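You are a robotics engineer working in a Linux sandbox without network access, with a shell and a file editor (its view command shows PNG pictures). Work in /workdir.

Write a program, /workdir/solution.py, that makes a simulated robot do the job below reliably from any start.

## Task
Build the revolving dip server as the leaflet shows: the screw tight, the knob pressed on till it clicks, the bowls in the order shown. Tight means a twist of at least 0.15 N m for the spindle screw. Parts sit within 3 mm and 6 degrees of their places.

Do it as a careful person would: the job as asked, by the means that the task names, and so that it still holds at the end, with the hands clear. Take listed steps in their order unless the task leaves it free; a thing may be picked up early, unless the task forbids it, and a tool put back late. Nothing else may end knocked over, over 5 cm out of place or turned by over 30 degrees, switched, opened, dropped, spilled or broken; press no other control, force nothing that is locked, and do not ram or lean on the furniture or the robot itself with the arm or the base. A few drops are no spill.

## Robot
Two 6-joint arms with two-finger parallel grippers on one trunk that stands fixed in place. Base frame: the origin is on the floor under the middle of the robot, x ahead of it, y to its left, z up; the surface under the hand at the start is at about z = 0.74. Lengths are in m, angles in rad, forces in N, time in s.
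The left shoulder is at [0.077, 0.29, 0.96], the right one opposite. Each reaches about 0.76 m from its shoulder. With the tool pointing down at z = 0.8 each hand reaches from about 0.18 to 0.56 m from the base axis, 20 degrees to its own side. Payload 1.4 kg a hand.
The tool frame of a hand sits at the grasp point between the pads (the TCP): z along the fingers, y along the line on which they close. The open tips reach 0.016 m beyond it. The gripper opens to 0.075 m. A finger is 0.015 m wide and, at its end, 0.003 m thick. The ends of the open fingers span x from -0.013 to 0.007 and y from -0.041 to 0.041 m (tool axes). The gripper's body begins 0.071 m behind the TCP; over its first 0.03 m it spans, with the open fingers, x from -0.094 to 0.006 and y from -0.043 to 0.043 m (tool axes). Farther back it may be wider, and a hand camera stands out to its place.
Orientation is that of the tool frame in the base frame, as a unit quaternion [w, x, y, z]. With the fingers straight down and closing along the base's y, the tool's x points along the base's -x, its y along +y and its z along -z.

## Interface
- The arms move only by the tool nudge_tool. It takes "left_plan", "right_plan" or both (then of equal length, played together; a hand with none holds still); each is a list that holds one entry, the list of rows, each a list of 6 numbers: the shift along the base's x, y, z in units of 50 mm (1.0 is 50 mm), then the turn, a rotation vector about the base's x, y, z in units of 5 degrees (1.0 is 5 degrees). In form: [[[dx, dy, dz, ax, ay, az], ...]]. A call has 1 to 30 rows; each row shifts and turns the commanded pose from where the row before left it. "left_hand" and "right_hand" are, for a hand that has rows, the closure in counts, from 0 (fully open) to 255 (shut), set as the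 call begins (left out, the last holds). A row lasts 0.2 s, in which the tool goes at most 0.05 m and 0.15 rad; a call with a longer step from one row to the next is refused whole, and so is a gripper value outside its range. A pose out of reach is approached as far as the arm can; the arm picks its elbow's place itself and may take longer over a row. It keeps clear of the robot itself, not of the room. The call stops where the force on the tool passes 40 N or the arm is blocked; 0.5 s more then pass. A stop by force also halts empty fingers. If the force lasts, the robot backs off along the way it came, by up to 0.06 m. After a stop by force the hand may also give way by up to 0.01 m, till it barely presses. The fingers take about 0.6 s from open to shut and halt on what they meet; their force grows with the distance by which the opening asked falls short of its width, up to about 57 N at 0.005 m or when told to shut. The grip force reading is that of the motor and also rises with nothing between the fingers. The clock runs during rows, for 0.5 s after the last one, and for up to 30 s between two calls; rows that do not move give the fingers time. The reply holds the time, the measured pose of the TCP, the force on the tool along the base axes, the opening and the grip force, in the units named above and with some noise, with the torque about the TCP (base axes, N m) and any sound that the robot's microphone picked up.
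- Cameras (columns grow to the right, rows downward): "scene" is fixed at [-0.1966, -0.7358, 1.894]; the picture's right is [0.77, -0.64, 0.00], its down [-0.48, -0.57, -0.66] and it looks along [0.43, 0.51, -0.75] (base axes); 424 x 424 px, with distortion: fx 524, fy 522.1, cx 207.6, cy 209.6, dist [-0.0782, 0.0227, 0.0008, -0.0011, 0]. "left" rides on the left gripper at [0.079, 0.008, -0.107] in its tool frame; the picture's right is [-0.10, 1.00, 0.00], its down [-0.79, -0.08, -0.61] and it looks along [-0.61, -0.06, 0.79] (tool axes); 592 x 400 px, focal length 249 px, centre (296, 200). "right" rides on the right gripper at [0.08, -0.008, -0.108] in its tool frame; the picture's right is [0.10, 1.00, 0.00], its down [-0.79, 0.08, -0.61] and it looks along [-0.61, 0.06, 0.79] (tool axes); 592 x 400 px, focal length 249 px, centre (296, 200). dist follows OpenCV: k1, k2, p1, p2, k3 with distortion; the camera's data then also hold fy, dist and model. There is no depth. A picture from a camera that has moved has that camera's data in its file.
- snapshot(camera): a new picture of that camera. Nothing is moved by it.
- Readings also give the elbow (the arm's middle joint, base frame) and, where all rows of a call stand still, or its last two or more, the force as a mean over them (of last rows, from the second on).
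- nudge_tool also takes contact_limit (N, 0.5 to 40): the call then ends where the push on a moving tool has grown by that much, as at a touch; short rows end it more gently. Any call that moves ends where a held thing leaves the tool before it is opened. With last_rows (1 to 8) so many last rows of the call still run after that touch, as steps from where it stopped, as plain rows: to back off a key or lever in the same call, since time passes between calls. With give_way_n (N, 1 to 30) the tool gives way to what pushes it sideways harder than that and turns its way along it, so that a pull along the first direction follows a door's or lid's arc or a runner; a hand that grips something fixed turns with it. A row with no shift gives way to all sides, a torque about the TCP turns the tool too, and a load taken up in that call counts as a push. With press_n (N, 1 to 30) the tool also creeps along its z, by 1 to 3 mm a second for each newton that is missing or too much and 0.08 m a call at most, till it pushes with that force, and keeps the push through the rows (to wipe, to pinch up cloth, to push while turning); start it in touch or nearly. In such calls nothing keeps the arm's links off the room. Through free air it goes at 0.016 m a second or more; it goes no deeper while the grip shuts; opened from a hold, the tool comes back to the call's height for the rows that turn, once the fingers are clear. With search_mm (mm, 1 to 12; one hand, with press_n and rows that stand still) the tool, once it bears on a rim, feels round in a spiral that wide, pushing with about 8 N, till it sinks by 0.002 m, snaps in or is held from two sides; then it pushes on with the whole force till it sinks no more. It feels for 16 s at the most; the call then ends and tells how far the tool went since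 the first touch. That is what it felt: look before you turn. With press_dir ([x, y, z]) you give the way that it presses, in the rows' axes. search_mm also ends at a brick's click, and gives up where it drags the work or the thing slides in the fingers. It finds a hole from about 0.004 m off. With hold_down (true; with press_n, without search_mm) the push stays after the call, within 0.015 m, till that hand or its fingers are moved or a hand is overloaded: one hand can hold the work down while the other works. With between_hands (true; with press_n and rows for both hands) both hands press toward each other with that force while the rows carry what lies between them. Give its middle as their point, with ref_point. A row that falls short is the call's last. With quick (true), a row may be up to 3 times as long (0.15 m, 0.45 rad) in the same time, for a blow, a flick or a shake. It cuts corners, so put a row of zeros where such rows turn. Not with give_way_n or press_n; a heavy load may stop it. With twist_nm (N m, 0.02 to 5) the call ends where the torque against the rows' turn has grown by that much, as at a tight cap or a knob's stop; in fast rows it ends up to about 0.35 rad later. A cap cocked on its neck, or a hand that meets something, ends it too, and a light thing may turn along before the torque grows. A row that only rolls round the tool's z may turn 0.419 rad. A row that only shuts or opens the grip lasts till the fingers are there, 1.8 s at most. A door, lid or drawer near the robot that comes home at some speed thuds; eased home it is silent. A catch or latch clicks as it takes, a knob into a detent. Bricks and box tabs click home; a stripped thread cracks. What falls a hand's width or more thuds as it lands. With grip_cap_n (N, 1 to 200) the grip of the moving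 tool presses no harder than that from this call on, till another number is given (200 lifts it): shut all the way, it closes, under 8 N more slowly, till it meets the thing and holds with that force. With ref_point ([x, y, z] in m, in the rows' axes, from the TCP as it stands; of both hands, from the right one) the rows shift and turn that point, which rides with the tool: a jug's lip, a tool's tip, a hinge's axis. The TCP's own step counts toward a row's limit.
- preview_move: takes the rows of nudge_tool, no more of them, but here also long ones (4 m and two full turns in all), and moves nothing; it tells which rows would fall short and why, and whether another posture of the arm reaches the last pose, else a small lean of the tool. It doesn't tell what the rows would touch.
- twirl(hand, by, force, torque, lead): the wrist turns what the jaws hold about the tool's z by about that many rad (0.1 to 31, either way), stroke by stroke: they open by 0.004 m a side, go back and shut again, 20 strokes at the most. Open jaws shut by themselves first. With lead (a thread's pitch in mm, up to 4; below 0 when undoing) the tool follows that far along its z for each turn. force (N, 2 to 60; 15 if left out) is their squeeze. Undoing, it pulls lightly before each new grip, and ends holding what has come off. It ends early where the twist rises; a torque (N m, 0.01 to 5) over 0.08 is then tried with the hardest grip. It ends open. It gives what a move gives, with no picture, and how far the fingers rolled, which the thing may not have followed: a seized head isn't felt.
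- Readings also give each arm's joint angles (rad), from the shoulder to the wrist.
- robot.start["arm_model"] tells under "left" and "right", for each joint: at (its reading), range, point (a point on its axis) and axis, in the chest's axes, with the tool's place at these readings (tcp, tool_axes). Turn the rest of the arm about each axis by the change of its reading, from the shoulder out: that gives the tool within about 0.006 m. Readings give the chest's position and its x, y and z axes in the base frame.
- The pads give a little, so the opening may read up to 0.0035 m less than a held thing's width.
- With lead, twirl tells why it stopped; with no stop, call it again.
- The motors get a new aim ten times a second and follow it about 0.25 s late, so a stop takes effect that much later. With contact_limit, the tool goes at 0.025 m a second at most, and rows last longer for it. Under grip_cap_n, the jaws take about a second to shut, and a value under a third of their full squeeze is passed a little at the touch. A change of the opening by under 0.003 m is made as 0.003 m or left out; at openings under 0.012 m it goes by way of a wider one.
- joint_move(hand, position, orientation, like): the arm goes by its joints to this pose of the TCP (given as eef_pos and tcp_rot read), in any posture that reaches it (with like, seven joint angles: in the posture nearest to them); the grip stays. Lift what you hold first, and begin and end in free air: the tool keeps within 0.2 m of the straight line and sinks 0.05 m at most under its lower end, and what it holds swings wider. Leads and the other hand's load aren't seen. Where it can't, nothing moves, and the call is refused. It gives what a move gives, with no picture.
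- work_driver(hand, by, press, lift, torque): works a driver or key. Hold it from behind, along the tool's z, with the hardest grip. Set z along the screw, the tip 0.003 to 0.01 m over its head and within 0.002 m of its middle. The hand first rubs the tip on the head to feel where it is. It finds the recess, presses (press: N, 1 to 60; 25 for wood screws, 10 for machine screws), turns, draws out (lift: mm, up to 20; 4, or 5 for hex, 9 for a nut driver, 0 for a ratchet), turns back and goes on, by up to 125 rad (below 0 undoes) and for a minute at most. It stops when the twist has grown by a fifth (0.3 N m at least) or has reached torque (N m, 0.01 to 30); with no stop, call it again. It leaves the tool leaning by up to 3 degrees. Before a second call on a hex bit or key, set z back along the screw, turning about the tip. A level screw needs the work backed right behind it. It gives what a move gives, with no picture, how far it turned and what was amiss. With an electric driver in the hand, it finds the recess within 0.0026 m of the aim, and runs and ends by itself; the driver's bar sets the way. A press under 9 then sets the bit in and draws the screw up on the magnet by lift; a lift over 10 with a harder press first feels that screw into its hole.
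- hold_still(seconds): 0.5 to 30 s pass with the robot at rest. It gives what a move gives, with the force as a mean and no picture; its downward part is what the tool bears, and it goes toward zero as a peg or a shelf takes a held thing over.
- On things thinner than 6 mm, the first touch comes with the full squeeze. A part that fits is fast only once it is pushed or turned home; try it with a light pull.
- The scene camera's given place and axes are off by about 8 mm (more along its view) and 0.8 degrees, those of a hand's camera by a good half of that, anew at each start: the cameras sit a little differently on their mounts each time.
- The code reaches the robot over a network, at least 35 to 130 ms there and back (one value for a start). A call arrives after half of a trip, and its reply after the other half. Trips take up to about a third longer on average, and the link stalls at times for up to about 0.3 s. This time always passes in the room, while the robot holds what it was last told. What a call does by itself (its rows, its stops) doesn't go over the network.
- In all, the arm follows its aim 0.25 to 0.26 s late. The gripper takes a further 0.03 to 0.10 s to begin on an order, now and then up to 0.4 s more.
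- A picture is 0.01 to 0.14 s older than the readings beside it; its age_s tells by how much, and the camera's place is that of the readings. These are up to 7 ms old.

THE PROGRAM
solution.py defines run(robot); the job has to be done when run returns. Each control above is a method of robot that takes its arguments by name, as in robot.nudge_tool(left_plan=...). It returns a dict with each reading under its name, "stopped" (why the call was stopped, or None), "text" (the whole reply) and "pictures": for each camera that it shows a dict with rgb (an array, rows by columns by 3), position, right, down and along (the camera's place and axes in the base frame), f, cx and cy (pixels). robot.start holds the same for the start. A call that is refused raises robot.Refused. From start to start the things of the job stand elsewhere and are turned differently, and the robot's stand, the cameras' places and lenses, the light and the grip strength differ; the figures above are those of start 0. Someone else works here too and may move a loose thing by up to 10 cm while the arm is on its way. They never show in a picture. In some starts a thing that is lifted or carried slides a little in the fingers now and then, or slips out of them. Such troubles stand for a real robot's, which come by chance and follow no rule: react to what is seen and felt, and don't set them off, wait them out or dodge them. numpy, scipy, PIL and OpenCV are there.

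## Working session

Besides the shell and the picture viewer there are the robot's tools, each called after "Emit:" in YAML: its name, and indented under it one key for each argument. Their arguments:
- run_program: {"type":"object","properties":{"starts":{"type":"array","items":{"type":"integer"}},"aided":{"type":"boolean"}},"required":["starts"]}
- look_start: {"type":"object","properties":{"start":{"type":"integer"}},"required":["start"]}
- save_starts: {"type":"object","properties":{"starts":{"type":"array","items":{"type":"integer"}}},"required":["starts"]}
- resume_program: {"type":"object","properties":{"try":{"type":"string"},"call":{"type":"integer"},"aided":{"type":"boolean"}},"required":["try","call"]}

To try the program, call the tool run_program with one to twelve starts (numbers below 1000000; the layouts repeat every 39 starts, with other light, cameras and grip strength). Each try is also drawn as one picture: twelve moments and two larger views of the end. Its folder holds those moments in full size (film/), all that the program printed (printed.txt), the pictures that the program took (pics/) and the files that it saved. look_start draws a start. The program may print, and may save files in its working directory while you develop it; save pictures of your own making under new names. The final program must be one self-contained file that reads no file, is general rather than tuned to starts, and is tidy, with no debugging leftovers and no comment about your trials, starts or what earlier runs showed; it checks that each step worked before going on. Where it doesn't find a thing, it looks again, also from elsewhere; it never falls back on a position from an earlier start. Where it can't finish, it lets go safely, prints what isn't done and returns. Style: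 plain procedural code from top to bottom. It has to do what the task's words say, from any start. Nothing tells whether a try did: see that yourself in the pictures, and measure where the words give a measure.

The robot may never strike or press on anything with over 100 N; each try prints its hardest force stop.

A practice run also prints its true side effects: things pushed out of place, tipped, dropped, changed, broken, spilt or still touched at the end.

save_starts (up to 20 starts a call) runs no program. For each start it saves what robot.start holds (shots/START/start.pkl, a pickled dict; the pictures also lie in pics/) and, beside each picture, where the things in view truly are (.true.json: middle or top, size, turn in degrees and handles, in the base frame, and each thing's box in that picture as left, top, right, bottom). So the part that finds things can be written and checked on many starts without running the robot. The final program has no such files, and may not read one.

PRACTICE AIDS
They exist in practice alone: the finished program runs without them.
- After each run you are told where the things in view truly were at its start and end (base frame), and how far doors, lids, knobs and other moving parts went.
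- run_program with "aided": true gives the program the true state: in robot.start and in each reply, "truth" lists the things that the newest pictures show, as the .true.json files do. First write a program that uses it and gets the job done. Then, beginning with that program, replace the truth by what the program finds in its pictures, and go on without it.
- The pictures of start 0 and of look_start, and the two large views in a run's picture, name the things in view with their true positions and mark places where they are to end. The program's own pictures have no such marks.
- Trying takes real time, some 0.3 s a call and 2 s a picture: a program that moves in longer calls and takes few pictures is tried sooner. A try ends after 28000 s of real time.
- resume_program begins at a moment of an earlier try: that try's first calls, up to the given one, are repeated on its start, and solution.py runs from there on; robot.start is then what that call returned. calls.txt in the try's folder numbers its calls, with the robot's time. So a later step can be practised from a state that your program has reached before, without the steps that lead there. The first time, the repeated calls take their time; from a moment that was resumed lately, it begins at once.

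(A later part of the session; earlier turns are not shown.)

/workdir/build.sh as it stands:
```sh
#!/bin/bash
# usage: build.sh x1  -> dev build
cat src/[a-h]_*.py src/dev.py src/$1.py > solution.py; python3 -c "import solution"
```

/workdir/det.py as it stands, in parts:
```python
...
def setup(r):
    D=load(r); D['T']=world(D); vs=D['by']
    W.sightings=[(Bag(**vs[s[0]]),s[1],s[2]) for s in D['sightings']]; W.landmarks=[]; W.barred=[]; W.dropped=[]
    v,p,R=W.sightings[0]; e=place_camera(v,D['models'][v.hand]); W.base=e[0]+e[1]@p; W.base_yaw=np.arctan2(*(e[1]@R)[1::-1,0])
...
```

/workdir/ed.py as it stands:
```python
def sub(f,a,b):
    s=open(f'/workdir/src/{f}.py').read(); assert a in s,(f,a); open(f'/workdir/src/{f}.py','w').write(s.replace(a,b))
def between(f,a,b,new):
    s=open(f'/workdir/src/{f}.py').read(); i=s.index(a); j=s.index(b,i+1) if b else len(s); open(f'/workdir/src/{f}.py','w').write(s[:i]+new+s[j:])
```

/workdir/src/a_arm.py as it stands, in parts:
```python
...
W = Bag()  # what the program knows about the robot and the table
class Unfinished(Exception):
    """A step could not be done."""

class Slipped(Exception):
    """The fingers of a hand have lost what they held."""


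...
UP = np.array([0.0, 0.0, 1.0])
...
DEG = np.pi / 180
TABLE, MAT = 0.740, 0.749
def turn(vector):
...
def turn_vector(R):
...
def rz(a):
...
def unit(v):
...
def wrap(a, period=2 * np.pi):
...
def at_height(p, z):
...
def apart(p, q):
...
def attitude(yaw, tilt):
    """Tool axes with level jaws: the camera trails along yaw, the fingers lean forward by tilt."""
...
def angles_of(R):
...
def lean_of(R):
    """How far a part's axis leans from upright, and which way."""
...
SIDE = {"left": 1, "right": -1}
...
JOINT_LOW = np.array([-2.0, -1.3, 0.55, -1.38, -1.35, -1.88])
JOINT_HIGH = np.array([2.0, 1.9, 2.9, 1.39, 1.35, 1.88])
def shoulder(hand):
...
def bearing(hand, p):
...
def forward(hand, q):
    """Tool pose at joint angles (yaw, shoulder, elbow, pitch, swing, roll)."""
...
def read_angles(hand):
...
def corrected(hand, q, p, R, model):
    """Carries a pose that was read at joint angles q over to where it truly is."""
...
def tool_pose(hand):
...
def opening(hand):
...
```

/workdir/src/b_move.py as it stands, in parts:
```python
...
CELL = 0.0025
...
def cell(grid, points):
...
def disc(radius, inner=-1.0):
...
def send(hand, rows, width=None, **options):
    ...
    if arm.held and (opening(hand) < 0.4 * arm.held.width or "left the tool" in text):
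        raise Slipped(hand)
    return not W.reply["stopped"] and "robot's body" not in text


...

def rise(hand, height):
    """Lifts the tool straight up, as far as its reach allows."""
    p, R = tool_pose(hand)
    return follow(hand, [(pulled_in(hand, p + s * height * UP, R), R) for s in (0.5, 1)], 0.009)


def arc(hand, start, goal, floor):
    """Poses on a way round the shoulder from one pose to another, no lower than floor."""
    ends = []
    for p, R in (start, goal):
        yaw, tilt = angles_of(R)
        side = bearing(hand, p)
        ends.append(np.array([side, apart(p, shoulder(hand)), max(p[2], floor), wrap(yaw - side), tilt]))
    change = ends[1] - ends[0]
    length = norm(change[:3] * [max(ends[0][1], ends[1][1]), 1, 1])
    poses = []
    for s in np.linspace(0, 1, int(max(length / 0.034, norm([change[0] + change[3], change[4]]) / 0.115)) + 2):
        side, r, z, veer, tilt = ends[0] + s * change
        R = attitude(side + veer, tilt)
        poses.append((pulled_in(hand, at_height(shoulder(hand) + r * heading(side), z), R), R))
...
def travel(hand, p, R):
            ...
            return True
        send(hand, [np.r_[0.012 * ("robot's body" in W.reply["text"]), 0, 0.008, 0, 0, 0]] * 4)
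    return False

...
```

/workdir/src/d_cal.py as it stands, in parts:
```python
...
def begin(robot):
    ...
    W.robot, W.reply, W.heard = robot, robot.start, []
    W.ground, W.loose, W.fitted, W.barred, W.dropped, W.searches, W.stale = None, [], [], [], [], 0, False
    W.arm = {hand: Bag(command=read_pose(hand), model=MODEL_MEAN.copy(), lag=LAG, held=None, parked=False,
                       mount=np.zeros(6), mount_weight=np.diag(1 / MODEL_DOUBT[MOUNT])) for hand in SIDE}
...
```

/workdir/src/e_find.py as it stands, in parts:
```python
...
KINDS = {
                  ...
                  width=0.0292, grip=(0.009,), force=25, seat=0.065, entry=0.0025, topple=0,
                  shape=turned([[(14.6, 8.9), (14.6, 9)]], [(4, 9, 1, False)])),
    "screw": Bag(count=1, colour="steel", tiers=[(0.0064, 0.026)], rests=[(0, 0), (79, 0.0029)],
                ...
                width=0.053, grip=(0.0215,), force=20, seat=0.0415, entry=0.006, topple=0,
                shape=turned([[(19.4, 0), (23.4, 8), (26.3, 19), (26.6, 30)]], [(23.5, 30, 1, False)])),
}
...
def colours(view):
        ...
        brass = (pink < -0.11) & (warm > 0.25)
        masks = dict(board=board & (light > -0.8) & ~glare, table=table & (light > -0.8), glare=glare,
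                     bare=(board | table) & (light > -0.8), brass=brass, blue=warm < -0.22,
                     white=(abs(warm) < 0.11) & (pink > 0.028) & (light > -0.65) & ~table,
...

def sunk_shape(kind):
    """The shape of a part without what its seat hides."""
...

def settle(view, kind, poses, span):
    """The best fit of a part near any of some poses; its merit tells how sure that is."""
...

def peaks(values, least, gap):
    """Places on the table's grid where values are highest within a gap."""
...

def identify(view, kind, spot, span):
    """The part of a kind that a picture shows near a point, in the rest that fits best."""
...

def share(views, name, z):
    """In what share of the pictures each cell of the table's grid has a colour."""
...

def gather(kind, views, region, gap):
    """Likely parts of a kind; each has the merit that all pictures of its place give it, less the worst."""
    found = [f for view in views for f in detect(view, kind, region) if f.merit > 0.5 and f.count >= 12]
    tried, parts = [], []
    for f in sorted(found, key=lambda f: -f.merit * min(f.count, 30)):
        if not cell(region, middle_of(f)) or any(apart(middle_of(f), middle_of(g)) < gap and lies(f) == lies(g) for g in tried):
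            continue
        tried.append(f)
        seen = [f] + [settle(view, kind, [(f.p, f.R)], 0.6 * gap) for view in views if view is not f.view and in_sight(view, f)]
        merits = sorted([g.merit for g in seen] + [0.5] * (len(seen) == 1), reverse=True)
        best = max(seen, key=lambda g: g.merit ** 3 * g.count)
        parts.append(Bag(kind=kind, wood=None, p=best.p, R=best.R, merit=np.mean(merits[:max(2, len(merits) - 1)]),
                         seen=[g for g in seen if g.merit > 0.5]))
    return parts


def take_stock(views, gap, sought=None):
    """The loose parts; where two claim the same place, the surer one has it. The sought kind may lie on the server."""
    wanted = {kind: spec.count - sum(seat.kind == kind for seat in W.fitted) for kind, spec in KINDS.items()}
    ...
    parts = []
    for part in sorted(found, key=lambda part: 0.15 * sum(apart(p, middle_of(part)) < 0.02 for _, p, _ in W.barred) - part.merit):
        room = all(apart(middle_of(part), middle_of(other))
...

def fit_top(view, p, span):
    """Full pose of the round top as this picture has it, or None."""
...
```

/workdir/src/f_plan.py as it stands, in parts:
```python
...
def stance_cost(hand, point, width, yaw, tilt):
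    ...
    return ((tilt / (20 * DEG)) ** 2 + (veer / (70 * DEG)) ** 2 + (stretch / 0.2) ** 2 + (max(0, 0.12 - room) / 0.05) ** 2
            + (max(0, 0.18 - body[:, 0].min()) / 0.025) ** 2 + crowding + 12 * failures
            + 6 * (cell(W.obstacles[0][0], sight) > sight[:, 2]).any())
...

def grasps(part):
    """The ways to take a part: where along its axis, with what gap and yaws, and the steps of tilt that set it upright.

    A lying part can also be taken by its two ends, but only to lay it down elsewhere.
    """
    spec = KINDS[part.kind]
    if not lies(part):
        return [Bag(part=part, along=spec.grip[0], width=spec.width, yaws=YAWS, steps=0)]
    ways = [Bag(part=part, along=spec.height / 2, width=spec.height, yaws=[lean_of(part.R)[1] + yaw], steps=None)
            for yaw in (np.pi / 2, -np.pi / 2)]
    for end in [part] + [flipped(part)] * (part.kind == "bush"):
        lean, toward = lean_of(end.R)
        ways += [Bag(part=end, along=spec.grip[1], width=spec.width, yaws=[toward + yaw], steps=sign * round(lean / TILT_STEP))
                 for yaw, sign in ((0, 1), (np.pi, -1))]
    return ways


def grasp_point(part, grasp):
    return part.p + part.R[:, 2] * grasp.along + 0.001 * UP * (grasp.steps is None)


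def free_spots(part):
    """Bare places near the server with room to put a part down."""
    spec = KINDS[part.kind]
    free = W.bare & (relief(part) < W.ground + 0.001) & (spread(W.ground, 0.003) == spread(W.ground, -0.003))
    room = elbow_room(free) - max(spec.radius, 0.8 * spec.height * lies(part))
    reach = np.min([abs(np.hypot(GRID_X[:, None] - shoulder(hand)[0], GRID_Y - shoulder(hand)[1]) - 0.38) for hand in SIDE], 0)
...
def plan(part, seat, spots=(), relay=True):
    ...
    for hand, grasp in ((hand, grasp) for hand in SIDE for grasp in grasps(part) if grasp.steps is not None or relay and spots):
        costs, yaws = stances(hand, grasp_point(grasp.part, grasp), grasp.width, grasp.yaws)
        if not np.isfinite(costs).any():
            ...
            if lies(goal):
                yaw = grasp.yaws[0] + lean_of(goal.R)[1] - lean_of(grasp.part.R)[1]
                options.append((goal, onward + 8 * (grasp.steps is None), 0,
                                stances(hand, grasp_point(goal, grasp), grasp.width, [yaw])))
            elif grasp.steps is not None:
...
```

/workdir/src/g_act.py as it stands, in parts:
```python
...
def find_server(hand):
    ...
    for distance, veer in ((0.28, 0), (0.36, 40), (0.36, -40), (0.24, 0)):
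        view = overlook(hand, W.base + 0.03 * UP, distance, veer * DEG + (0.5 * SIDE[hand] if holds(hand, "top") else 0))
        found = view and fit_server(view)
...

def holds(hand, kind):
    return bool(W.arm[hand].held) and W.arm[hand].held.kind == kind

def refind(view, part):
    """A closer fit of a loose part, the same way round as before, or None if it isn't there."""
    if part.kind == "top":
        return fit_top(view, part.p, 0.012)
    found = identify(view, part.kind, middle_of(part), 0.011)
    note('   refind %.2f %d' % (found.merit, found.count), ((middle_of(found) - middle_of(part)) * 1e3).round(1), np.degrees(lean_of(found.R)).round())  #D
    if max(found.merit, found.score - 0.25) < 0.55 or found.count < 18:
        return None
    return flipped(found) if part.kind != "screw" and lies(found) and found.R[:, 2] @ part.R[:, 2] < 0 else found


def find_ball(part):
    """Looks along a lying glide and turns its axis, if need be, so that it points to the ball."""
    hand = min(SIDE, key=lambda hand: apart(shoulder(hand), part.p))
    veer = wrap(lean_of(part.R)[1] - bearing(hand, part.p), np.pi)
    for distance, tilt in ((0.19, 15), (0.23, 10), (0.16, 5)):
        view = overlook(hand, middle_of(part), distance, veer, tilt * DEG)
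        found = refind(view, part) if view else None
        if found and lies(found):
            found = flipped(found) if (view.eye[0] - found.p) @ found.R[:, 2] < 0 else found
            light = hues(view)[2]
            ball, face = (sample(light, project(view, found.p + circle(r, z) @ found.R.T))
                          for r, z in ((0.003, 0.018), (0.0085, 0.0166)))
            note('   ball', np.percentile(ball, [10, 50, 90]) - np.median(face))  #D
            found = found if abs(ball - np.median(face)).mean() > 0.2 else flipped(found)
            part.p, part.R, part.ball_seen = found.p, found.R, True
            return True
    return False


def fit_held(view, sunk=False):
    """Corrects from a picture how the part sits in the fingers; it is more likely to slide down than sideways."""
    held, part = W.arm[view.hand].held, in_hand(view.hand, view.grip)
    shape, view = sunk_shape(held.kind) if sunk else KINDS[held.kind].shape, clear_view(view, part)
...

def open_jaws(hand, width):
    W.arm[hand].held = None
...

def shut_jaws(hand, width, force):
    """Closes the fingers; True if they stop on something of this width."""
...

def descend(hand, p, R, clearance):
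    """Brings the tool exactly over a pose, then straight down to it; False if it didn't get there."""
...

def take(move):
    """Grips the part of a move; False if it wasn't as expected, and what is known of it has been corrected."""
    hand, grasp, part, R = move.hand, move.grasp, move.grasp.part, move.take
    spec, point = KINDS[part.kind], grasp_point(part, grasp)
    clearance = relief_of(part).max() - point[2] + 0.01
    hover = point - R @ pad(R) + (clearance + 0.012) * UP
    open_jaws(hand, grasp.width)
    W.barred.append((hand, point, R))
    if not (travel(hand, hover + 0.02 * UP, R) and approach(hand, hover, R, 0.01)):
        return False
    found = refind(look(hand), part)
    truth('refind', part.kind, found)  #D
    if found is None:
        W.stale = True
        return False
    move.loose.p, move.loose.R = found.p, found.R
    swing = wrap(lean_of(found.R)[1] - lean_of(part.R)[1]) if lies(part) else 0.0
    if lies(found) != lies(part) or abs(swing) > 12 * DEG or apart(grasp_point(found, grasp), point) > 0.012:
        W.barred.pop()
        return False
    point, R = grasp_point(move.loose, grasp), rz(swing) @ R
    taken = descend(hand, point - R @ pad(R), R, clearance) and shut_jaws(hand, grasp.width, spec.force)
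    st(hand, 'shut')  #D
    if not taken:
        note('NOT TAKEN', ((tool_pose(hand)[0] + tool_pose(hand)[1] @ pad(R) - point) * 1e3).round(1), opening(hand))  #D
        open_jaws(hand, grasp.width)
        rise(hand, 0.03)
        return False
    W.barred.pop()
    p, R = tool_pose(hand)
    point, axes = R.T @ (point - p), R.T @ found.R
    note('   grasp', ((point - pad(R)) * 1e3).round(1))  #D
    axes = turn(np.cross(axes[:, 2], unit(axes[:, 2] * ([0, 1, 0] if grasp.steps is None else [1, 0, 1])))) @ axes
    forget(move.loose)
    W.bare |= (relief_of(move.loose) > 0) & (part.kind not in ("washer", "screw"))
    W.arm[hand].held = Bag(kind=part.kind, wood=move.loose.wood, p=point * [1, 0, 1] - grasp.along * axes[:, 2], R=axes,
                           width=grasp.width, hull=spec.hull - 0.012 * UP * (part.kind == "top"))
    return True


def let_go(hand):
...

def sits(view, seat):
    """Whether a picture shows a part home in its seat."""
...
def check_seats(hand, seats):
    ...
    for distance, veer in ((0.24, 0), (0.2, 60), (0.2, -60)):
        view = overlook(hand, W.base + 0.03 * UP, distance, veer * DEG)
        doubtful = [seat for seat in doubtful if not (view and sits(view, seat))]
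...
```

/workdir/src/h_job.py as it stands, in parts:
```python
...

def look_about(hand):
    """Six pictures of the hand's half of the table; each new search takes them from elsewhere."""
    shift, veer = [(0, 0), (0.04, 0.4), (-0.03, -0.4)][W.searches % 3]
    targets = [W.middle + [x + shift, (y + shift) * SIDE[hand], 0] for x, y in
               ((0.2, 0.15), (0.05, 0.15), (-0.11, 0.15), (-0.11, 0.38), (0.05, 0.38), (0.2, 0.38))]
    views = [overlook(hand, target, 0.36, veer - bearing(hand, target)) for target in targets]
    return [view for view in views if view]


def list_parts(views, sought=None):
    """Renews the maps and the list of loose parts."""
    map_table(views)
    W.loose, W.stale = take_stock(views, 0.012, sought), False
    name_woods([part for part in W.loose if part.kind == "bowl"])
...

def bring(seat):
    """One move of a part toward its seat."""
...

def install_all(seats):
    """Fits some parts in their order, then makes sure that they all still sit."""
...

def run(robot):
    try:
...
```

```bash
cd /workdir && python3 - <<'EOF'
from ed import *
# ---- a, b
sub('a_arm','''class Slipped(Exception):''','''class Slipped(Unfinished):''')
sub('b_move','''        raise Slipped(hand)
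''','''        raise Slipped(f"the {arm.held.kind} slipped from the fingers")
''')
between('b_move','def rise','def arc','''def rise(hand, height):
    """Lifts the tool straight up till it has gained a height, as far as its reach allows."""
    (p, R), aim = tool_pose(hand), 0.0
    for _ in range(3):
        short = p[2] + height - tool_pose(hand)[0][2]
        if short < 0.004:
            break
        follow(hand, [(pulled_in(hand, p + (aim + s * (short + 0.005)) * UP, R), R) for s in (0.5, 1)], 0.009)
        aim += short + 0.005


def back_off(hand):
    """After a stop, brings all joints back into their range in one step and draws up, and away from the body."""
    last, (p, R) = W.arm[hand].command, forward(hand, np.clip(read_angles(hand), JOINT_LOW, JOINT_HIGH))
    away = np.r_[0.012 * ("robot's body" in W.reply["text"]), 0, 0.005, 0, 0, 0]
    send(hand, [np.r_[p + 0.015 * UP - last[0], turn_vector(R @ last[1].T)]] + still(1) + [away] * 4, quick=True)


''')
sub('b_move','''        send(hand, [np.r_[0.012 * ("robot's body" in W.reply["text"]), 0, 0.008, 0, 0, 0]] * 4)
''','''        back_off(hand)
''')
sub('d_cal','''    W.ground, W.loose, W.fitted, W.barred, W.dropped, W.searches, W.stale = None, [], [], [], [], 0, False
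''','''    W.ground, W.loose, W.fitted, W.searches, W.stale = None, [], [], 0, False
    W.barred, W.empty = [], []  # stances that have failed, and places where a part was sought in vain
''')
# ---- e
sub('e_find','turned([[(14.6, 8.9), (14.6, 9)]], [(4, 9, 1, False)])','turned([[(14.4, 8.9), (14.4, 9)]], [(4.1, 9, 1, False)])')
sub('e_find','[[(19.4, 0), (23.4, 8), (26.3, 19), (26.6, 30)]], [(23.5, 30, 1, False)]','[[(19.8, 0), (23.8, 8), (26.7, 19), (27, 30)]], [(23.9, 30, 1, False)]')
sub('e_find','''def sunk_shape''','''def alike(part, other, gap):
    """Whether two fits show a part at one place and resting in one way."""
    agreement = part.R[:, 2] @ other.R[:, 2]
    return (apart(middle_of(part), middle_of(other)) < gap and abs(part.p[2] - other.p[2]) < 0.004
            and (agreement if part.kind == "screw" else abs(agreement)) > 0.85)


def sunk_shape''')
between('e_find','def settle','def peaks','''def settle(view, kind, poses, span, tinted=0.5):
    """The best fit of a part near any of some poses. Its merit tells how sure that is: a share by colour, the rest by edges."""
    shape, shifts = loose_shape(kind, poses[0]), lattice(span, max(0.001, span / 5))
    match = np.array([tinted * colour_match(view, kind, pose, shifts) + 2 * (1 - tinted) * edge_match(view, shape, pose, shifts)
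                      for pose in poses])
    i, j = np.unravel_index(match.argmax(), match.shape)
    found = fit(view, shape, (poses[i][0] + shifts[j], poses[i][1]), [0.003, 0.003, 0.001, 0.01, 0.01, 0.15], (3, 2, 1.5))
    found.kind, found.view = kind, view
    found.merit = (1 - tinted) * found.score + tinted * colour_match(view, kind, (found.p, found.R), np.zeros((1, 3)))[0]
    return found


''')
between('e_find','def identify','def share','''def guesses(view, kind, spot, span, tinted=0.5):
    """Fits of a part near a point, one for each way that it may rest there."""
    spec, found, heights = KINDS[kind], [], support()
    for rest in spec.rests:
        ground = float(cell(heights, spot + circle(0 if rest[0] else 0.7 * spec.radius, 0, 8)).max())
        middle = on_plane(view, project(view, spot), ground + rest[1] + np.cos(rest[0] * DEG) * spec.height / 2)
        for yaws in np.arange(0, 180 if kind == "bush" else 360, 20).reshape(-1, 3) if rest[0] else [[0]]:
            found.append(settle(view, kind, [resting(kind, middle, ground, rest, a * DEG) for a in yaws], span, tinted))
    return found


def detect(view, kind, region):
    """All likely parts of a kind that a picture shows within a region of the table's grid."""
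    spec, found = KINDS[kind], []
    level = np.maximum(support(), MAT) + (0.005 if kind == "screw" else spec.height / 2)
    mask, radius = layer(view, spec.colour, level)[0], spec.radius / CELL
    blobs = average(mask, disc(radius)) - 0.7 * average(mask, disc(2.2 * radius + 2, 1.6 * radius + 1))
    for spot in peaks(blobs * region, 0.3, 1.7 * spec.radius + 0.004):
        fits = guesses(view, kind, at_height(spot, cell(level, spot)), 0.004 + spec.height / 5)
        found += [f for f in fits if f.merit > max(0.5, max(g.merit for g in fits) - 0.1) and f.count >= 12]
    return found


''')
between('e_find','def gather','def take_stock','''def gather(kind, views, region, gap):
    """Likely parts of a kind; each has the merit that all pictures of its place give it, less the worst."""
    tried, parts = [], []
    for f in sorted((f for view in views for f in detect(view, kind, region)), key=lambda f: -f.merit * min(f.count, 30)):
        if not cell(region, middle_of(f)) or any(alike(f, g, gap) for g in tried):
            continue
        tried.append(f)
        seen = [f] + [settle(view, kind, [(f.p, f.R)], 0.6 * gap) for view in views if view is not f.view and in_sight(view, f)]
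        merits = sorted([g.merit for g in seen] + [0.5] * (len(seen) == 1), reverse=True)
        seen = [g for g in seen if g.merit > 0.5]
        best = max(seen, key=lambda g: g.merit ** 3 * g.count)
        scatter = np.median([apart(middle_of(g), middle_of(best)) for g in seen])
        parts.append(Bag(kind=kind, wood=None, p=best.p, R=best.R, seen=seen, ball_seen=False,
                         merit=np.mean(merits[:max(2, len(merits) - 1)]) - 12 * scatter))
    return parts


''')
sub('e_find','0.15 * sum(apart(p, middle_of(part)) < 0.02 for _, p, _ in W.barred)','0.12 * sum(apart(p, middle_of(part)) < 0.02 for p in W.empty)')
between('e_find','def fit_top',None,'''def fit_top(view, pose, span):
    """Full pose of the round top as this picture has it, or None."""
    (p, R), rim, shifts = pose, Bag(bodies=[], rings=TOP.rings[:3], polarity=0), lattice(span, 0.002)
    p = p + shifts[edge_match(view, rim, pose, shifts).argmax()]
    shifts, yaws = lattice(0.004, 0.002), np.arange(0, 72, 2) * DEG
    match = np.array([edge_match(view, TOP, (p, R @ rz(a)), shifts) for a in yaws])
    i, j = np.unravel_index(match.argmax(), match.shape)
    found = fit(view, TOP, (p + shifts[j], R @ rz(yaws[i])), [0.006] * 3 + [0.05] * 3, (6, 4, 3, 2, 2, 1.5))
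    return found if found.score > 0.45 and found.count > 70 else None


def find_top(views):
    """The top, as a list of one part or none: a pale disc on a board, or else a large round edge anywhere."""
    pale = share(views, "table", MAT + TOP_FACE)
    disc_match = (average(pale, disc(44)) - 0.6 * average(pale, disc(52, 48))) * grown(W.ground > TABLE + 0.001, 0.02)
    edges = share(views, "edge", MAT + TOP_FACE)
    ring_match = (average(edges, disc(48, 44)) - average(edges, disc(56, 52))) * W.region
    for spot in peaks(disc_match, 0.35, 0.05)[:2] + peaks(ring_match, 0.05, 0.03)[:6]:
        for height in (MAT, TABLE, MAT + 0.016):
            fits = [fit_top(view, (at_height(spot, height), np.eye(3)), 0.024) for view in views
                    if apart(view.eye[0], spot) < 0.3]
            best = max(filter(None, fits), key=lambda found: found.count * found.score, default=None)
            if best and best.score > 0.55:
                return [Bag(kind="top", wood=None, p=best.p, R=best.R)]
    return []
''')
sub('e_find','''        masks = dict(board''','''        slope = cv2.morphologyEx(view.soft, cv2.MORPH_GRADIENT, np.ones((3, 3), np.uint8)).max(2)
        masks = dict(edge=slope > 0.04, board''')
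sub('e_find','''& ~glare, table=table & (light > -0.8), glare=glare,
                     bare=(board | table) & (light > -0.8), brass=brass, blue=warm < -0.22,''','''& ~glare, table=table & (light > -0.8),
                     glare=glare, bare=(board | table) & (light > -0.8), brass=brass, blue=warm < -0.22,''')
# ---- f
sub('f_plan','body[:, 0].min()) / 0.025) ** 2 + crowding + 12 * failures','body[:, 0].min()) / 0.013) ** 2 + crowding + 20 * failures')
between('f_plan','def grasps','def free_spots','''def grasps(part):
    """The ways to take a part: where along its axis, with what gap and yaws, and the steps of tilt that set it upright.

    A lying part can also be taken by its two ends, or askew so that the jaws turn it, but only to lay it down elsewhere.
    """
    spec = KINDS[part.kind]
    usual = dict(part=part, width=spec.width, spare=0.0, skew=0.0, ends=False, steps=None, cost=0)
    if not lies(part):
        return [Bag(**{**usual, "along": spec.grip[0], "yaws": YAWS, "steps": 0})]
    ways, toward = [], lean_of(part.R)[1]
    for yaw in (toward, toward + np.pi):
        ways.append(dict(along=spec.height / 2, yaws=[yaw + np.pi / 2], width=spec.height, ends=True, cost=8))
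        ways += [dict(along=spec.grip[1], yaws=[yaw + skew], skew=skew, spare=0.016 * skew ** 2, cost=3 + 16 * skew ** 2)
                 for skew in np.array([-40, -20, 20, 40]) * DEG]
    for end in [part] + [flipped(part)] * (part.kind == "bush"):
        lean, toward = lean_of(end.R)
        ways += [dict(part=end, along=spec.grip[1], yaws=[toward + yaw], steps=sign * round(lean / TILT_STEP))
                 for yaw, sign in ((0, 1), (np.pi, -1))]
    return [Bag(**{**usual, **way}) for way in ways]


def grasp_point(part, grasp):
    return part.p + part.R[:, 2] * grasp.along + 0.001 * UP * grasp.ends


''')
sub('f_plan','grasp_point(grasp.part, grasp), grasp.width, grasp.yaws)','grasp_point(grasp.part, grasp), grasp.width + grasp.spare, grasp.yaws)')
sub('f_plan','''                yaw = grasp.yaws[0] + lean_of(goal.R)[1] - lean_of(grasp.part.R)[1]
                options.append((goal, onward + 8 * (grasp.steps is None), 0,
                                stances(hand, grasp_point(goal, grasp), grasp.width, [yaw])))''','''                yaw = grasp.yaws[0] - grasp.skew + lean_of(goal.R)[1] - lean_of(grasp.part.R)[1]
                options.append((goal, onward + grasp.cost, 0, stances(hand, grasp_point(goal, grasp), grasp.width, [yaw])))''')
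# ---- g
sub('g_act','veer * DEG + (0.5 * SIDE[hand] if holds(hand, "top") else 0))','veer * DEG)')
between('g_act','def holds','def find_ball','''def refind(view, part):
    """A closer fit of a loose part, or None if it isn't there. Edges count most here, as the hand's shadow spoils colours."""
    if part.kind == "top":
        found = fit_top(view, (part.p, part.R), 0.012)
        return found and Bag(kind="top", **vars(found))
    found = max(guesses(view, part.kind, middle_of(part), 0.011, 0.2), key=lambda f: f.merit + 0.1 * alike(f, part, 0.02))
    note('   refind %.2f %d' % (found.merit, found.count), ((middle_of(found) - middle_of(part)) * 1e3).round(1), np.degrees(lean_of(found.R)).round())  #D
    if found.merit < 0.52 or found.count < 18:
        return None
    return flipped(found) if part.kind != "screw" and lies(found) and found.R[:, 2] @ part.R[:, 2] < 0 else found


''')
between('g_act','def find_ball','def fit_held','''def find_ball(part):
    """Looks along a lying glide and turns its axis, if need be, so that it points to the ball; False if it isn't seen."""
    hand = min(SIDE, key=lambda hand: apart(shoulder(hand), part.p))
    for distance, tilt, limit in ((0.19, 15, 90), (0.16, 5, 90), (0.2, 10, 55), (0.23, 10, 90)):
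        veer = np.clip(wrap(lean_of(part.R)[1] - bearing(hand, part.p), np.pi), -limit * DEG, limit * DEG)
        view = overlook(hand, middle_of(part), distance, veer, tilt * DEG)
        found = refind(view, part) if view else None
        if not found:
            continue
        facing = unit(view.eye[0] - middle_of(found)) @ found.R[:, 2]
        found = flipped(found) if facing < 0 and lies(found) else found
        ball, face = (sample(hues(view)[2], project(view, found.p + circle(r, z) @ found.R.T))
                      for r, z in ((0.003, 0.018), (0.0085, 0.0166)))
        note('   ball %.2f %.2f' % (facing, abs(ball - np.median(face)).mean()), np.percentile(ball, [10, 50, 90]) - np.median(face))  #D
        found = flipped(found) if abs(ball - np.median(face)).mean() < 0.15 and lies(found) else found
        part.p, part.R, part.ball_seen = found.p, found.R, abs(facing) > 0.3
        if part.ball_seen:
            break
    return part.ball_seen


''')
sub('g_act','''def open_jaws''','''def feel_depth(hand, excess):
    """The camera can't well tell how far off the held part is; the height at which it has touched down does."""
    held = W.arm[hand].held
    ray = unit(held.pinch - CAMERA)
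    slope = (tool_pose(hand)[1] @ ray)[2]
    if abs(excess) < 0.006:
        shift = -ray * excess * slope / (slope ** 2 + 0.23)
        held.p, held.pinch = held.p + shift, held.pinch + shift


def open_jaws''')
between('g_act','def shut_jaws','def descend','''def shut_jaws(hand, width, force, spare=0.0):
    """Closes the fingers; True if they stop on something of this width, or wider by no more than spare."""
    for _ in range(2):
        if send(hand, still(3), 0, grip_cap_n=force):
            break
    return -0.005 < opening(hand) - width < 0.003 + spare


''')
between('g_act','def take','def sits','''def take(move):
    """Grips the part of a move; False if it wasn't as expected, and what is known of it has been corrected."""
    hand, grasp, part, R = move.hand, move.grasp, Bag(**vars(move.grasp.part)), move.take
    spec, point, gap = KINDS[part.kind], grasp_point(part, grasp), grasp.width + grasp.spare
    clearance = relief_of(part).max() - point[2] + 0.01
    hover = point - R @ pad(R) + (clearance + 0.012) * UP
    open_jaws(hand, gap)
    if not (travel(hand, hover + 0.02 * UP, R) and approach(hand, hover, R, 0.01)):
        W.barred.append((hand, point, R))
        return False
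    found = refind(look(hand), part)
    truth('refind', part.kind, found)  #D
    if found is None:
        W.barred.append((hand, point, R))
        W.empty.append(middle_of(part))
        W.stale = True
        return False
    move.loose.p, move.loose.R = found.p, found.R
    swing = wrap(lean_of(found.R)[1] - lean_of(part.R)[1]) if lies(part) else 0.0
    if lies(found) != lies(part) or abs(swing) > 12 * DEG or apart(grasp_point(found, grasp), point) > 0.012:
        move.loose.ball_seen = alike(found, part, 0.02) and getattr(part, "ball_seen", False)
        return False
    point, R = grasp_point(found, grasp), rz(swing) @ R
    taken = descend(hand, point - R @ pad(R), R, clearance) and shut_jaws(hand, grasp.width, spec.force, grasp.spare)
    st(hand, 'shut')  #D
    if not taken:
        note('NOT TAKEN', ((tool_pose(hand)[0] + tool_pose(hand)[1] @ pad(R) - point) * 1e3).round(1), opening(hand))  #D
        W.barred.append((hand, point, R))
        open_jaws(hand, gap)
        rise(hand, 0.03)
        return False
    p, R = tool_pose(hand)
    pinch, axes = R.T @ (point - p) * [1, 0, 1], R.T @ found.R
    note('   grasp', ((R.T @ (point - p) - pad(R)) * 1e3).round(1))  #D
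    for _ in range(2):
        axes = turn(np.cross(axes[:, 2], unit(axes[:, 2] * ([0, 1, 0] if grasp.ends else [1, 0, 1])))) @ axes
    forget(move.loose)
    W.bare |= (relief_of(move.loose) > 0) & (part.kind not in ("washer", "screw"))
    W.arm[hand].held = Bag(kind=part.kind, wood=move.loose.wood, p=pinch - grasp.along * axes[:, 2], R=axes, pinch=pinch,
                           along=grasp.along, width=gap, hull=spec.hull - 0.012 * UP * (part.kind == "top"),
                           origin=(Bag(kind=part.kind, p=found.p, R=found.R), attitude(*angles_of(R))))
    return True


def let_go(hand):
    """Opens the fingers, and lifts them clear of the part."""
    spec = KINDS[W.arm[hand].held.kind]
    open_jaws(hand, W.arm[hand].held.width)
    rise(hand, spec.height - spec.grip[0] + 0.018)


def put_down(hand, goal, R):
    """Sets the held part on a free spot, where it counts as loose again."""
    held, ground = W.arm[hand].held, float(cell(W.ground, middle_of(goal)))
    body = (held.p + KINDS[held.kind].hull @ held.R.T) @ R.T
    p = at_height(goal.p - R @ held.p, ground - body[:, 2].min() - 0.001)
    if not (travel(hand, p + 0.04 * UP, R) and descend(hand, p, R, 0.012)):
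        lower(hand, tool_pose(hand)[0][2] - p[2])
    part = in_hand(hand, tool_pose(hand))
    let_go(hand)
    W.loose.append(Bag(kind=held.kind, wood=held.wood, p=at_height(part.p, goal.p[2]), R=goal.R, ball_seen=False))


def set_aside(hand):
    """Stands the held part on the free spot that is easiest to reach, or else puts it back where it came from."""
    held, tilt = W.arm[hand].held, angles_of(upright(hand, 0))[1]
    weigh_obstacles()
    ways = [(stance_cost(hand, spot + held.along * UP, held.width, yaw, tilt), yaw, tuple(spot))
            for spot in free_spots(Bag(kind=held.kind, R=np.eye(3))) for yaw in YAWS if held.kind != "top"]
    cost, yaw, spot = min(ways, default=(np.inf, 0, None))
    if cost < 25:
        put_down(hand, Bag(kind=held.kind, p=np.array(spot), R=np.eye(3)), attitude(yaw, tilt))
    else:
        put_down(hand, *held.origin)


def upright(hand, yaw):
    """The attitude at a yaw in which the held part stands upright."""
    axis = W.arm[hand].held.R[:, 2]
    return attitude(yaw, np.clip(np.arctan2(-axis[0], -axis[2]), TILTS[0] - TILT_STEP, TILTS[-1] + TILT_STEP))


def sight_seat(hand, seat, sunk=False):
    """Looks from where the hand is; the seat's place, or None if the server isn't seen."""
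    view, held = look(hand), W.arm[hand].held
    if held:
        fit_held(view, sunk)
    server = None if held and held.kind == "top" else fit_server(view) or fit_server(view, 0.02, 15)
    return server and Bag(p=server.p + server.R @ seat.offset)


def come_to_seat(hand, seat, R):
    """Takes the hand close over a seat; the seat's place as seen from there, or None."""
    spec = KINDS[seat.kind]
    for _ in range(3):
        p = place_of(seat) + (spec.entry + spec.grip[0] + 0.025) * UP - R @ pad(R)
        seen = travel(hand, p + 0.015 * UP, R) and approach(hand, p, R, 0.005) and sight_seat(hand, seat)
        if seen or not find_server(hand):
            return seen
    return None


def insert(hand, seat, yaw, goal):
    """Lowers the held part into its seat, trying round about if it is held up; False if it never went in."""
    spec, held = KINDS[seat.kind], W.arm[hand].held
    for along, across in RETRIES:
        offset = rz(yaw) @ [along / 1000, across / 1000, spec.entry + 0.006]
        for _ in range(4):
            R = upright(hand, yaw)
            approach(hand, goal + offset - R @ held.p, R, 0.001)
            seen = sight_seat(hand, seat)
            goal, part = seen.p if seen else goal, in_hand(hand, tool_pose(hand))
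            truth('hover', seat.kind, part, goal)  #D
            if apart(part.p, goal + offset) < 0.0013 and part.R[2, 2] > np.cos(3 * DEG):
                break
        if apart(part.p, goal + offset) > 0.005:
            return False
        lower(hand, part.p[2] - goal[2] + 0.003)
        st(hand, 'lowered')  #D
        seen = sight_seat(hand, seat, True)
        goal = seen.p if seen else goal
        truth('lowered', seat.kind, in_hand(hand, tool_pose(hand)), goal)  #D
        height = in_hand(hand, tool_pose(hand)).p[2] - goal[2]
        home = height < np.clip(0.62 * spec.entry, 0.0045, 0.007)
        feel_depth(hand, height - (0.0005 if home else spec.entry))
        if home and apart(in_hand(hand, tool_pose(hand)).p, goal) < (0.0022 if seat.kind == "washer" else 0.005):
            return True
        rise(hand, spec.entry + 0.008 - height)
    return False


''')
# ---- h
between('h_job','def look_about','def list_parts','''def look_about(hand):
    """Eight pictures of the hand's half of the table; each new search takes them from elsewhere."""
    shift, swing = [(0, 0), (0.04, 0.4), (-0.03, -0.4)][W.searches % 3]
    views = []
    for x, y, yaw in ((0.2, 0.15, 0), (0.05, 0.15, 0), (-0.11, 0.15, 0), (-0.16, 0.1, -75),
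                      (-0.16, 0.4, 75), (-0.11, 0.38, 0), (0.05, 0.38, 0), (0.2, 0.38, 0)):
        target = W.middle + [x + shift, (y + shift) * SIDE[hand], 0]
        veer = np.clip((yaw * DEG * SIDE[hand] or swing) - bearing(hand, target), -1.5, 1.5)
        views.append(overlook(hand, target, 0.36, veer))
    return [view for view in views if view]


''')
between('h_job','def bring','def install_all','''def choose_move(seat):
    """The next move toward filling a seat, or None. A lying glide comes last, and only once its ball has been seen."""
    parts = usable = [part for part in W.loose if part.kind == seat.kind and part.wood == seat.wood]
    if seat.kind == "glide":
        usable = [part for part in parts if not lies(part)] or [part for part in parts if part.ball_seen or find_ball(part)]
    move = best_move(usable, seat) if usable else None
    if move is None:
        note('NO WAY', seat.kind, [part.p for part in parts])  #D
        W.empty += [middle_of(part) for part in parts]
        W.stale = True
    return move


def bring(move, seat):
    """Takes a part to a free spot, or into its seat. The top hides the server, so the empty hand looks at that first."""
    note('move', seat.kind, move.hand, '%.1f' % move.cost, move.loose.p.round(3), np.degrees([*angles_of(move.take), *angles_of(move.put), move.grasp.skew]).round(), move.goal and move.goal.p.round(3))  #D
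    hand, yaw, is_top = move.hand, angles_of(move.put)[0], seat.kind == "top"
    seen = is_top and come_to_seat(hand, seat, move.put)
    if is_top and not seen:
        W.barred.append((hand, place_of(seat), move.put))
        return
    if not take(move):
        return
    W.heard, lag = [], W.arm[hand].lag
    rise(hand, 0.035 if is_top else 0.018)
    if is_top:
        approach(hand, *tool_pose(hand), 0.005)
    fit_held(look(hand))
    truth('lifted', seat.kind, in_hand(hand, tool_pose(hand)))  #D
    R = upright(hand, yaw)
    if move.goal:
        put_down(hand, move.goal, move.put)
    else:
        if is_top:
            seen = travel(hand, seen.p + (KINDS["top"].entry + 0.025) * UP - R @ W.arm[hand].held.p, R) and seen
        else:
            seen = come_to_seat(hand, seat, R)
        if seen and insert(hand, seat, yaw, seen.p):
            leave_in_seat(hand, seat, lag)
        else:
            note('NOT IN', seat.kind)  #D
            W.barred.append((hand, place_of(seat), move.put))
            set_aside(hand)
    if is_top:
        W.arm[hand].lag = lag


def leave_in_seat(hand, seat, lag):
    """Lets go of a part in its seat, after pressing it home if it is the knob, and makes sure that it sits."""
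    if seat.kind == "knob":
        press(hand, range(8, 37, 4))
    part = in_hand(hand, tool_pose(hand))
    if seat.kind == "top":
        W.arm[hand].lag, W.base_yaw = lag, np.arctan2(part.R[1, 0], part.R[0, 0])
        follow(hand, [tool_pose(hand)], 0.005)
    let_go(hand)
    W.fitted.append(seat)
    home = sits(look(hand), seat)
    truth('released', seat.kind, part)  #D
    if not home:
        check_seats(hand, [seat])


def install(seat):
    """Fits a part in a seat, and starts over where it slips, isn't found or doesn't sit."""
    if is_fitted(seat.kind, seat.offset): return  #D
    checkpoint(seat.kind)  #D
    for _ in range(14):
        if seat in W.fitted:
            return
        if W.stale:
            search(seat.kind)
        move = choose_move(seat)
        try:
            if move:
                bring(move, seat)
        except Slipped:
            place = in_hand(move.hand, tool_pose(move.hand)).p
            note('SLIPPED', seat.kind, place)  #D
            W.arm[move.hand].lag, W.stale = LAG, True
            let_go(move.hand)
            if apart(place, place_of(seat)) < 0.02:
                check_seats(move.hand, [seat])
    if seat not in W.fitted:
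        raise Unfinished(f"the {seat.wood + ' ' if seat.wood else ''}{seat.kind} could not be fitted")


''')
between('h_job','def run(',None,'''def withdraw():
    """Puts down whatever is still held and takes both hands clear."""
    for hand, arm in W.arm.items():
        try:
            if arm.held:
                set_aside(hand)
            if not arm.parked:
                park(hand)
        except Unfinished as trouble:
            open_jaws(hand, 0.06)
            print("Not done:", trouble)


def run(robot):
    try:
        get_to_know(robot)
        draw_base_near()
        build()
        print("The dip server is built.")
    except Unfinished as trouble:
        print("Not done:", trouble)
    withdraw()
''')
EOF
./build.sh xf; sed -i 's/W.barred=\[\]; W.dropped=\[\]/W.barred=[]; W.empty=[]/' det.py; (python3 det.py '021_start1[3]' '021_start2*' '021_start3*' > v/d1.txt 2>&1 &) ; time python3 det.py '017*' | cut -c1-200; cut -c1-200 v/d1.txt
```

```text
017_start13 16 ['bush 0.72 e13', 'glide 0.71 e15', 'bowl 0.65 e12'] ['bush 0.49', 'bowl 0.47', 'bowl 0.45'] che[0.1006 0.3044] oak[0.0174 0.2513] pad[0.237  0.2918] pur[0.246  0.0883] wal[0.1016 0.186
017_start17 16 [] ['screw 0.52', 'screw 0.51', 'washer 0.50'] che[0.1003 0.3059] oak[-0.0025  0.3008] pad[0.2452 0.3226] pur[0.2231 0.0809] wal[0.0975 0.1841]
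017_start21 16 ['BAD screw 0.94 e25', 'BAD glide 0.90 e18', 'BAD glide 0.88 e18', 'BAD bowl 0.87 e29', 'BAD bowl 0.86 e25', 'BAD washer 0.82 e23', 'BAD bowl 0.80 e27', 'BAD knob 0.79 e24', 'BAD glide 
017_start27 16 [] ['washer 0.59', 'washer 0.58', 'washer 0.55'] che[0.1026 0.3095] oak[-0.0189  0.3389] pad[0.2556 0.3598] pur[0.2553 0.0945] wal[0.1022 0.1888]
017_start3 16 ['glide 0.73 e3'] ['glide 0.51', 'glide 0.50', 'glide 0.49'] che[0.0991 0.2983] oak[0.0015 0.3087] pad[0.2562 0.3634] pur[0.2431 0.1004] wal[0.0998 0.1898]
017_start30 16 [] ['screw 0.70', 'washer 0.57', 'screw 0.56'] che[0.1012 0.2757] oak[0.0063 0.2677] pad[0.2468 0.3466] pur[0.2312 0.0828] wal[0.0956 0.1918]
017_start31 16 ['bush 0.73 e8'] ['washer 0.52', 'glide 0.51', 'washer 0.51'] che[0.0924 0.3186] oak[0.0146 0.2772] pad[0.2475 0.3204] pur[0.2562 0.1133] wal[0.0999 0.1981]
017_start32 16 ['BAD bowl 0.91 e17', 'BAD bowl 0.91 e17', 'BAD bowl 0.89 e18', 'BAD bowl 0.87 e17', 'BAD bowl 0.87 e17', 'BAD bush 0.82 e16'] ['screw 0.56', 'washer 0.55', 'screw 0.54'] che[0.0959 0.3
021_start13 16 ['BAD glide 0.90 e16', 'BAD glide 0.58 e461', 'bush 0.55 e13', 'BAD top 1.00 e16'] ['glide 0.54', 'screw 0.49', 'glide 0.44'] che[0.1047 0.2871] oak[0.0174 0.2573] pad[0.2457 0.3092] pu
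021_start21 16 ['BAD screw 0.98 e22', 'BAD glide 0.94 e18', 'BAD glide 0.93 e19', 'BAD bowl 0.88 e27', 'BAD bowl 0.87 e25', 'BAD bowl 0.86 e24', 'BAD glide 0.84 e21', 'BAD knob 0.83 e23', 'BAD bowl 0.
021_start27 16 [] ['washer 0.57', 'washer 0.56', 'glide 0.55'] che[0.1014 0.3197] oak[-0.0121  0.3328] pad[0.2489 0.3159] pur[0.2523 0.0881] wal[0.1041 0.1807]
021_start3 16 [] ['screw 0.53', 'screw 0.51', 'bush 0.50'] che[0.1017 0.3085] oak[-0.0017  0.3007] pad[0.2412 0.3226] pur[0.2563 0.1034] wal[0.1036 0.2019]
Traceback (most recent call last):
  File "/workdir/det.py", line 24, in <module>
    D=setup(r); W.reply={'t':0}; N=NOTES[:]; checkpoint('x'); S[r]=CHECK[-1][2]; NOTES.clear()
  File "/workdir/det.py", line 3, in setup
    D=load(r); D['T']=world(D); vs=D['by']
  File "/workdir/off.py", line 7, in load
    D=pickle.load(open(run+'/log.pkl','rb')); D['run']=run
                  ~~~~^^^^^^^^^^^^^^^^^^^^^
FileNotFoundError: [Errno 2] No such file or directory: '/workdir/runs/021_start30/log.pkl'
real	5m14.114s
user	5m15.348s
sys	0m1.634s
```

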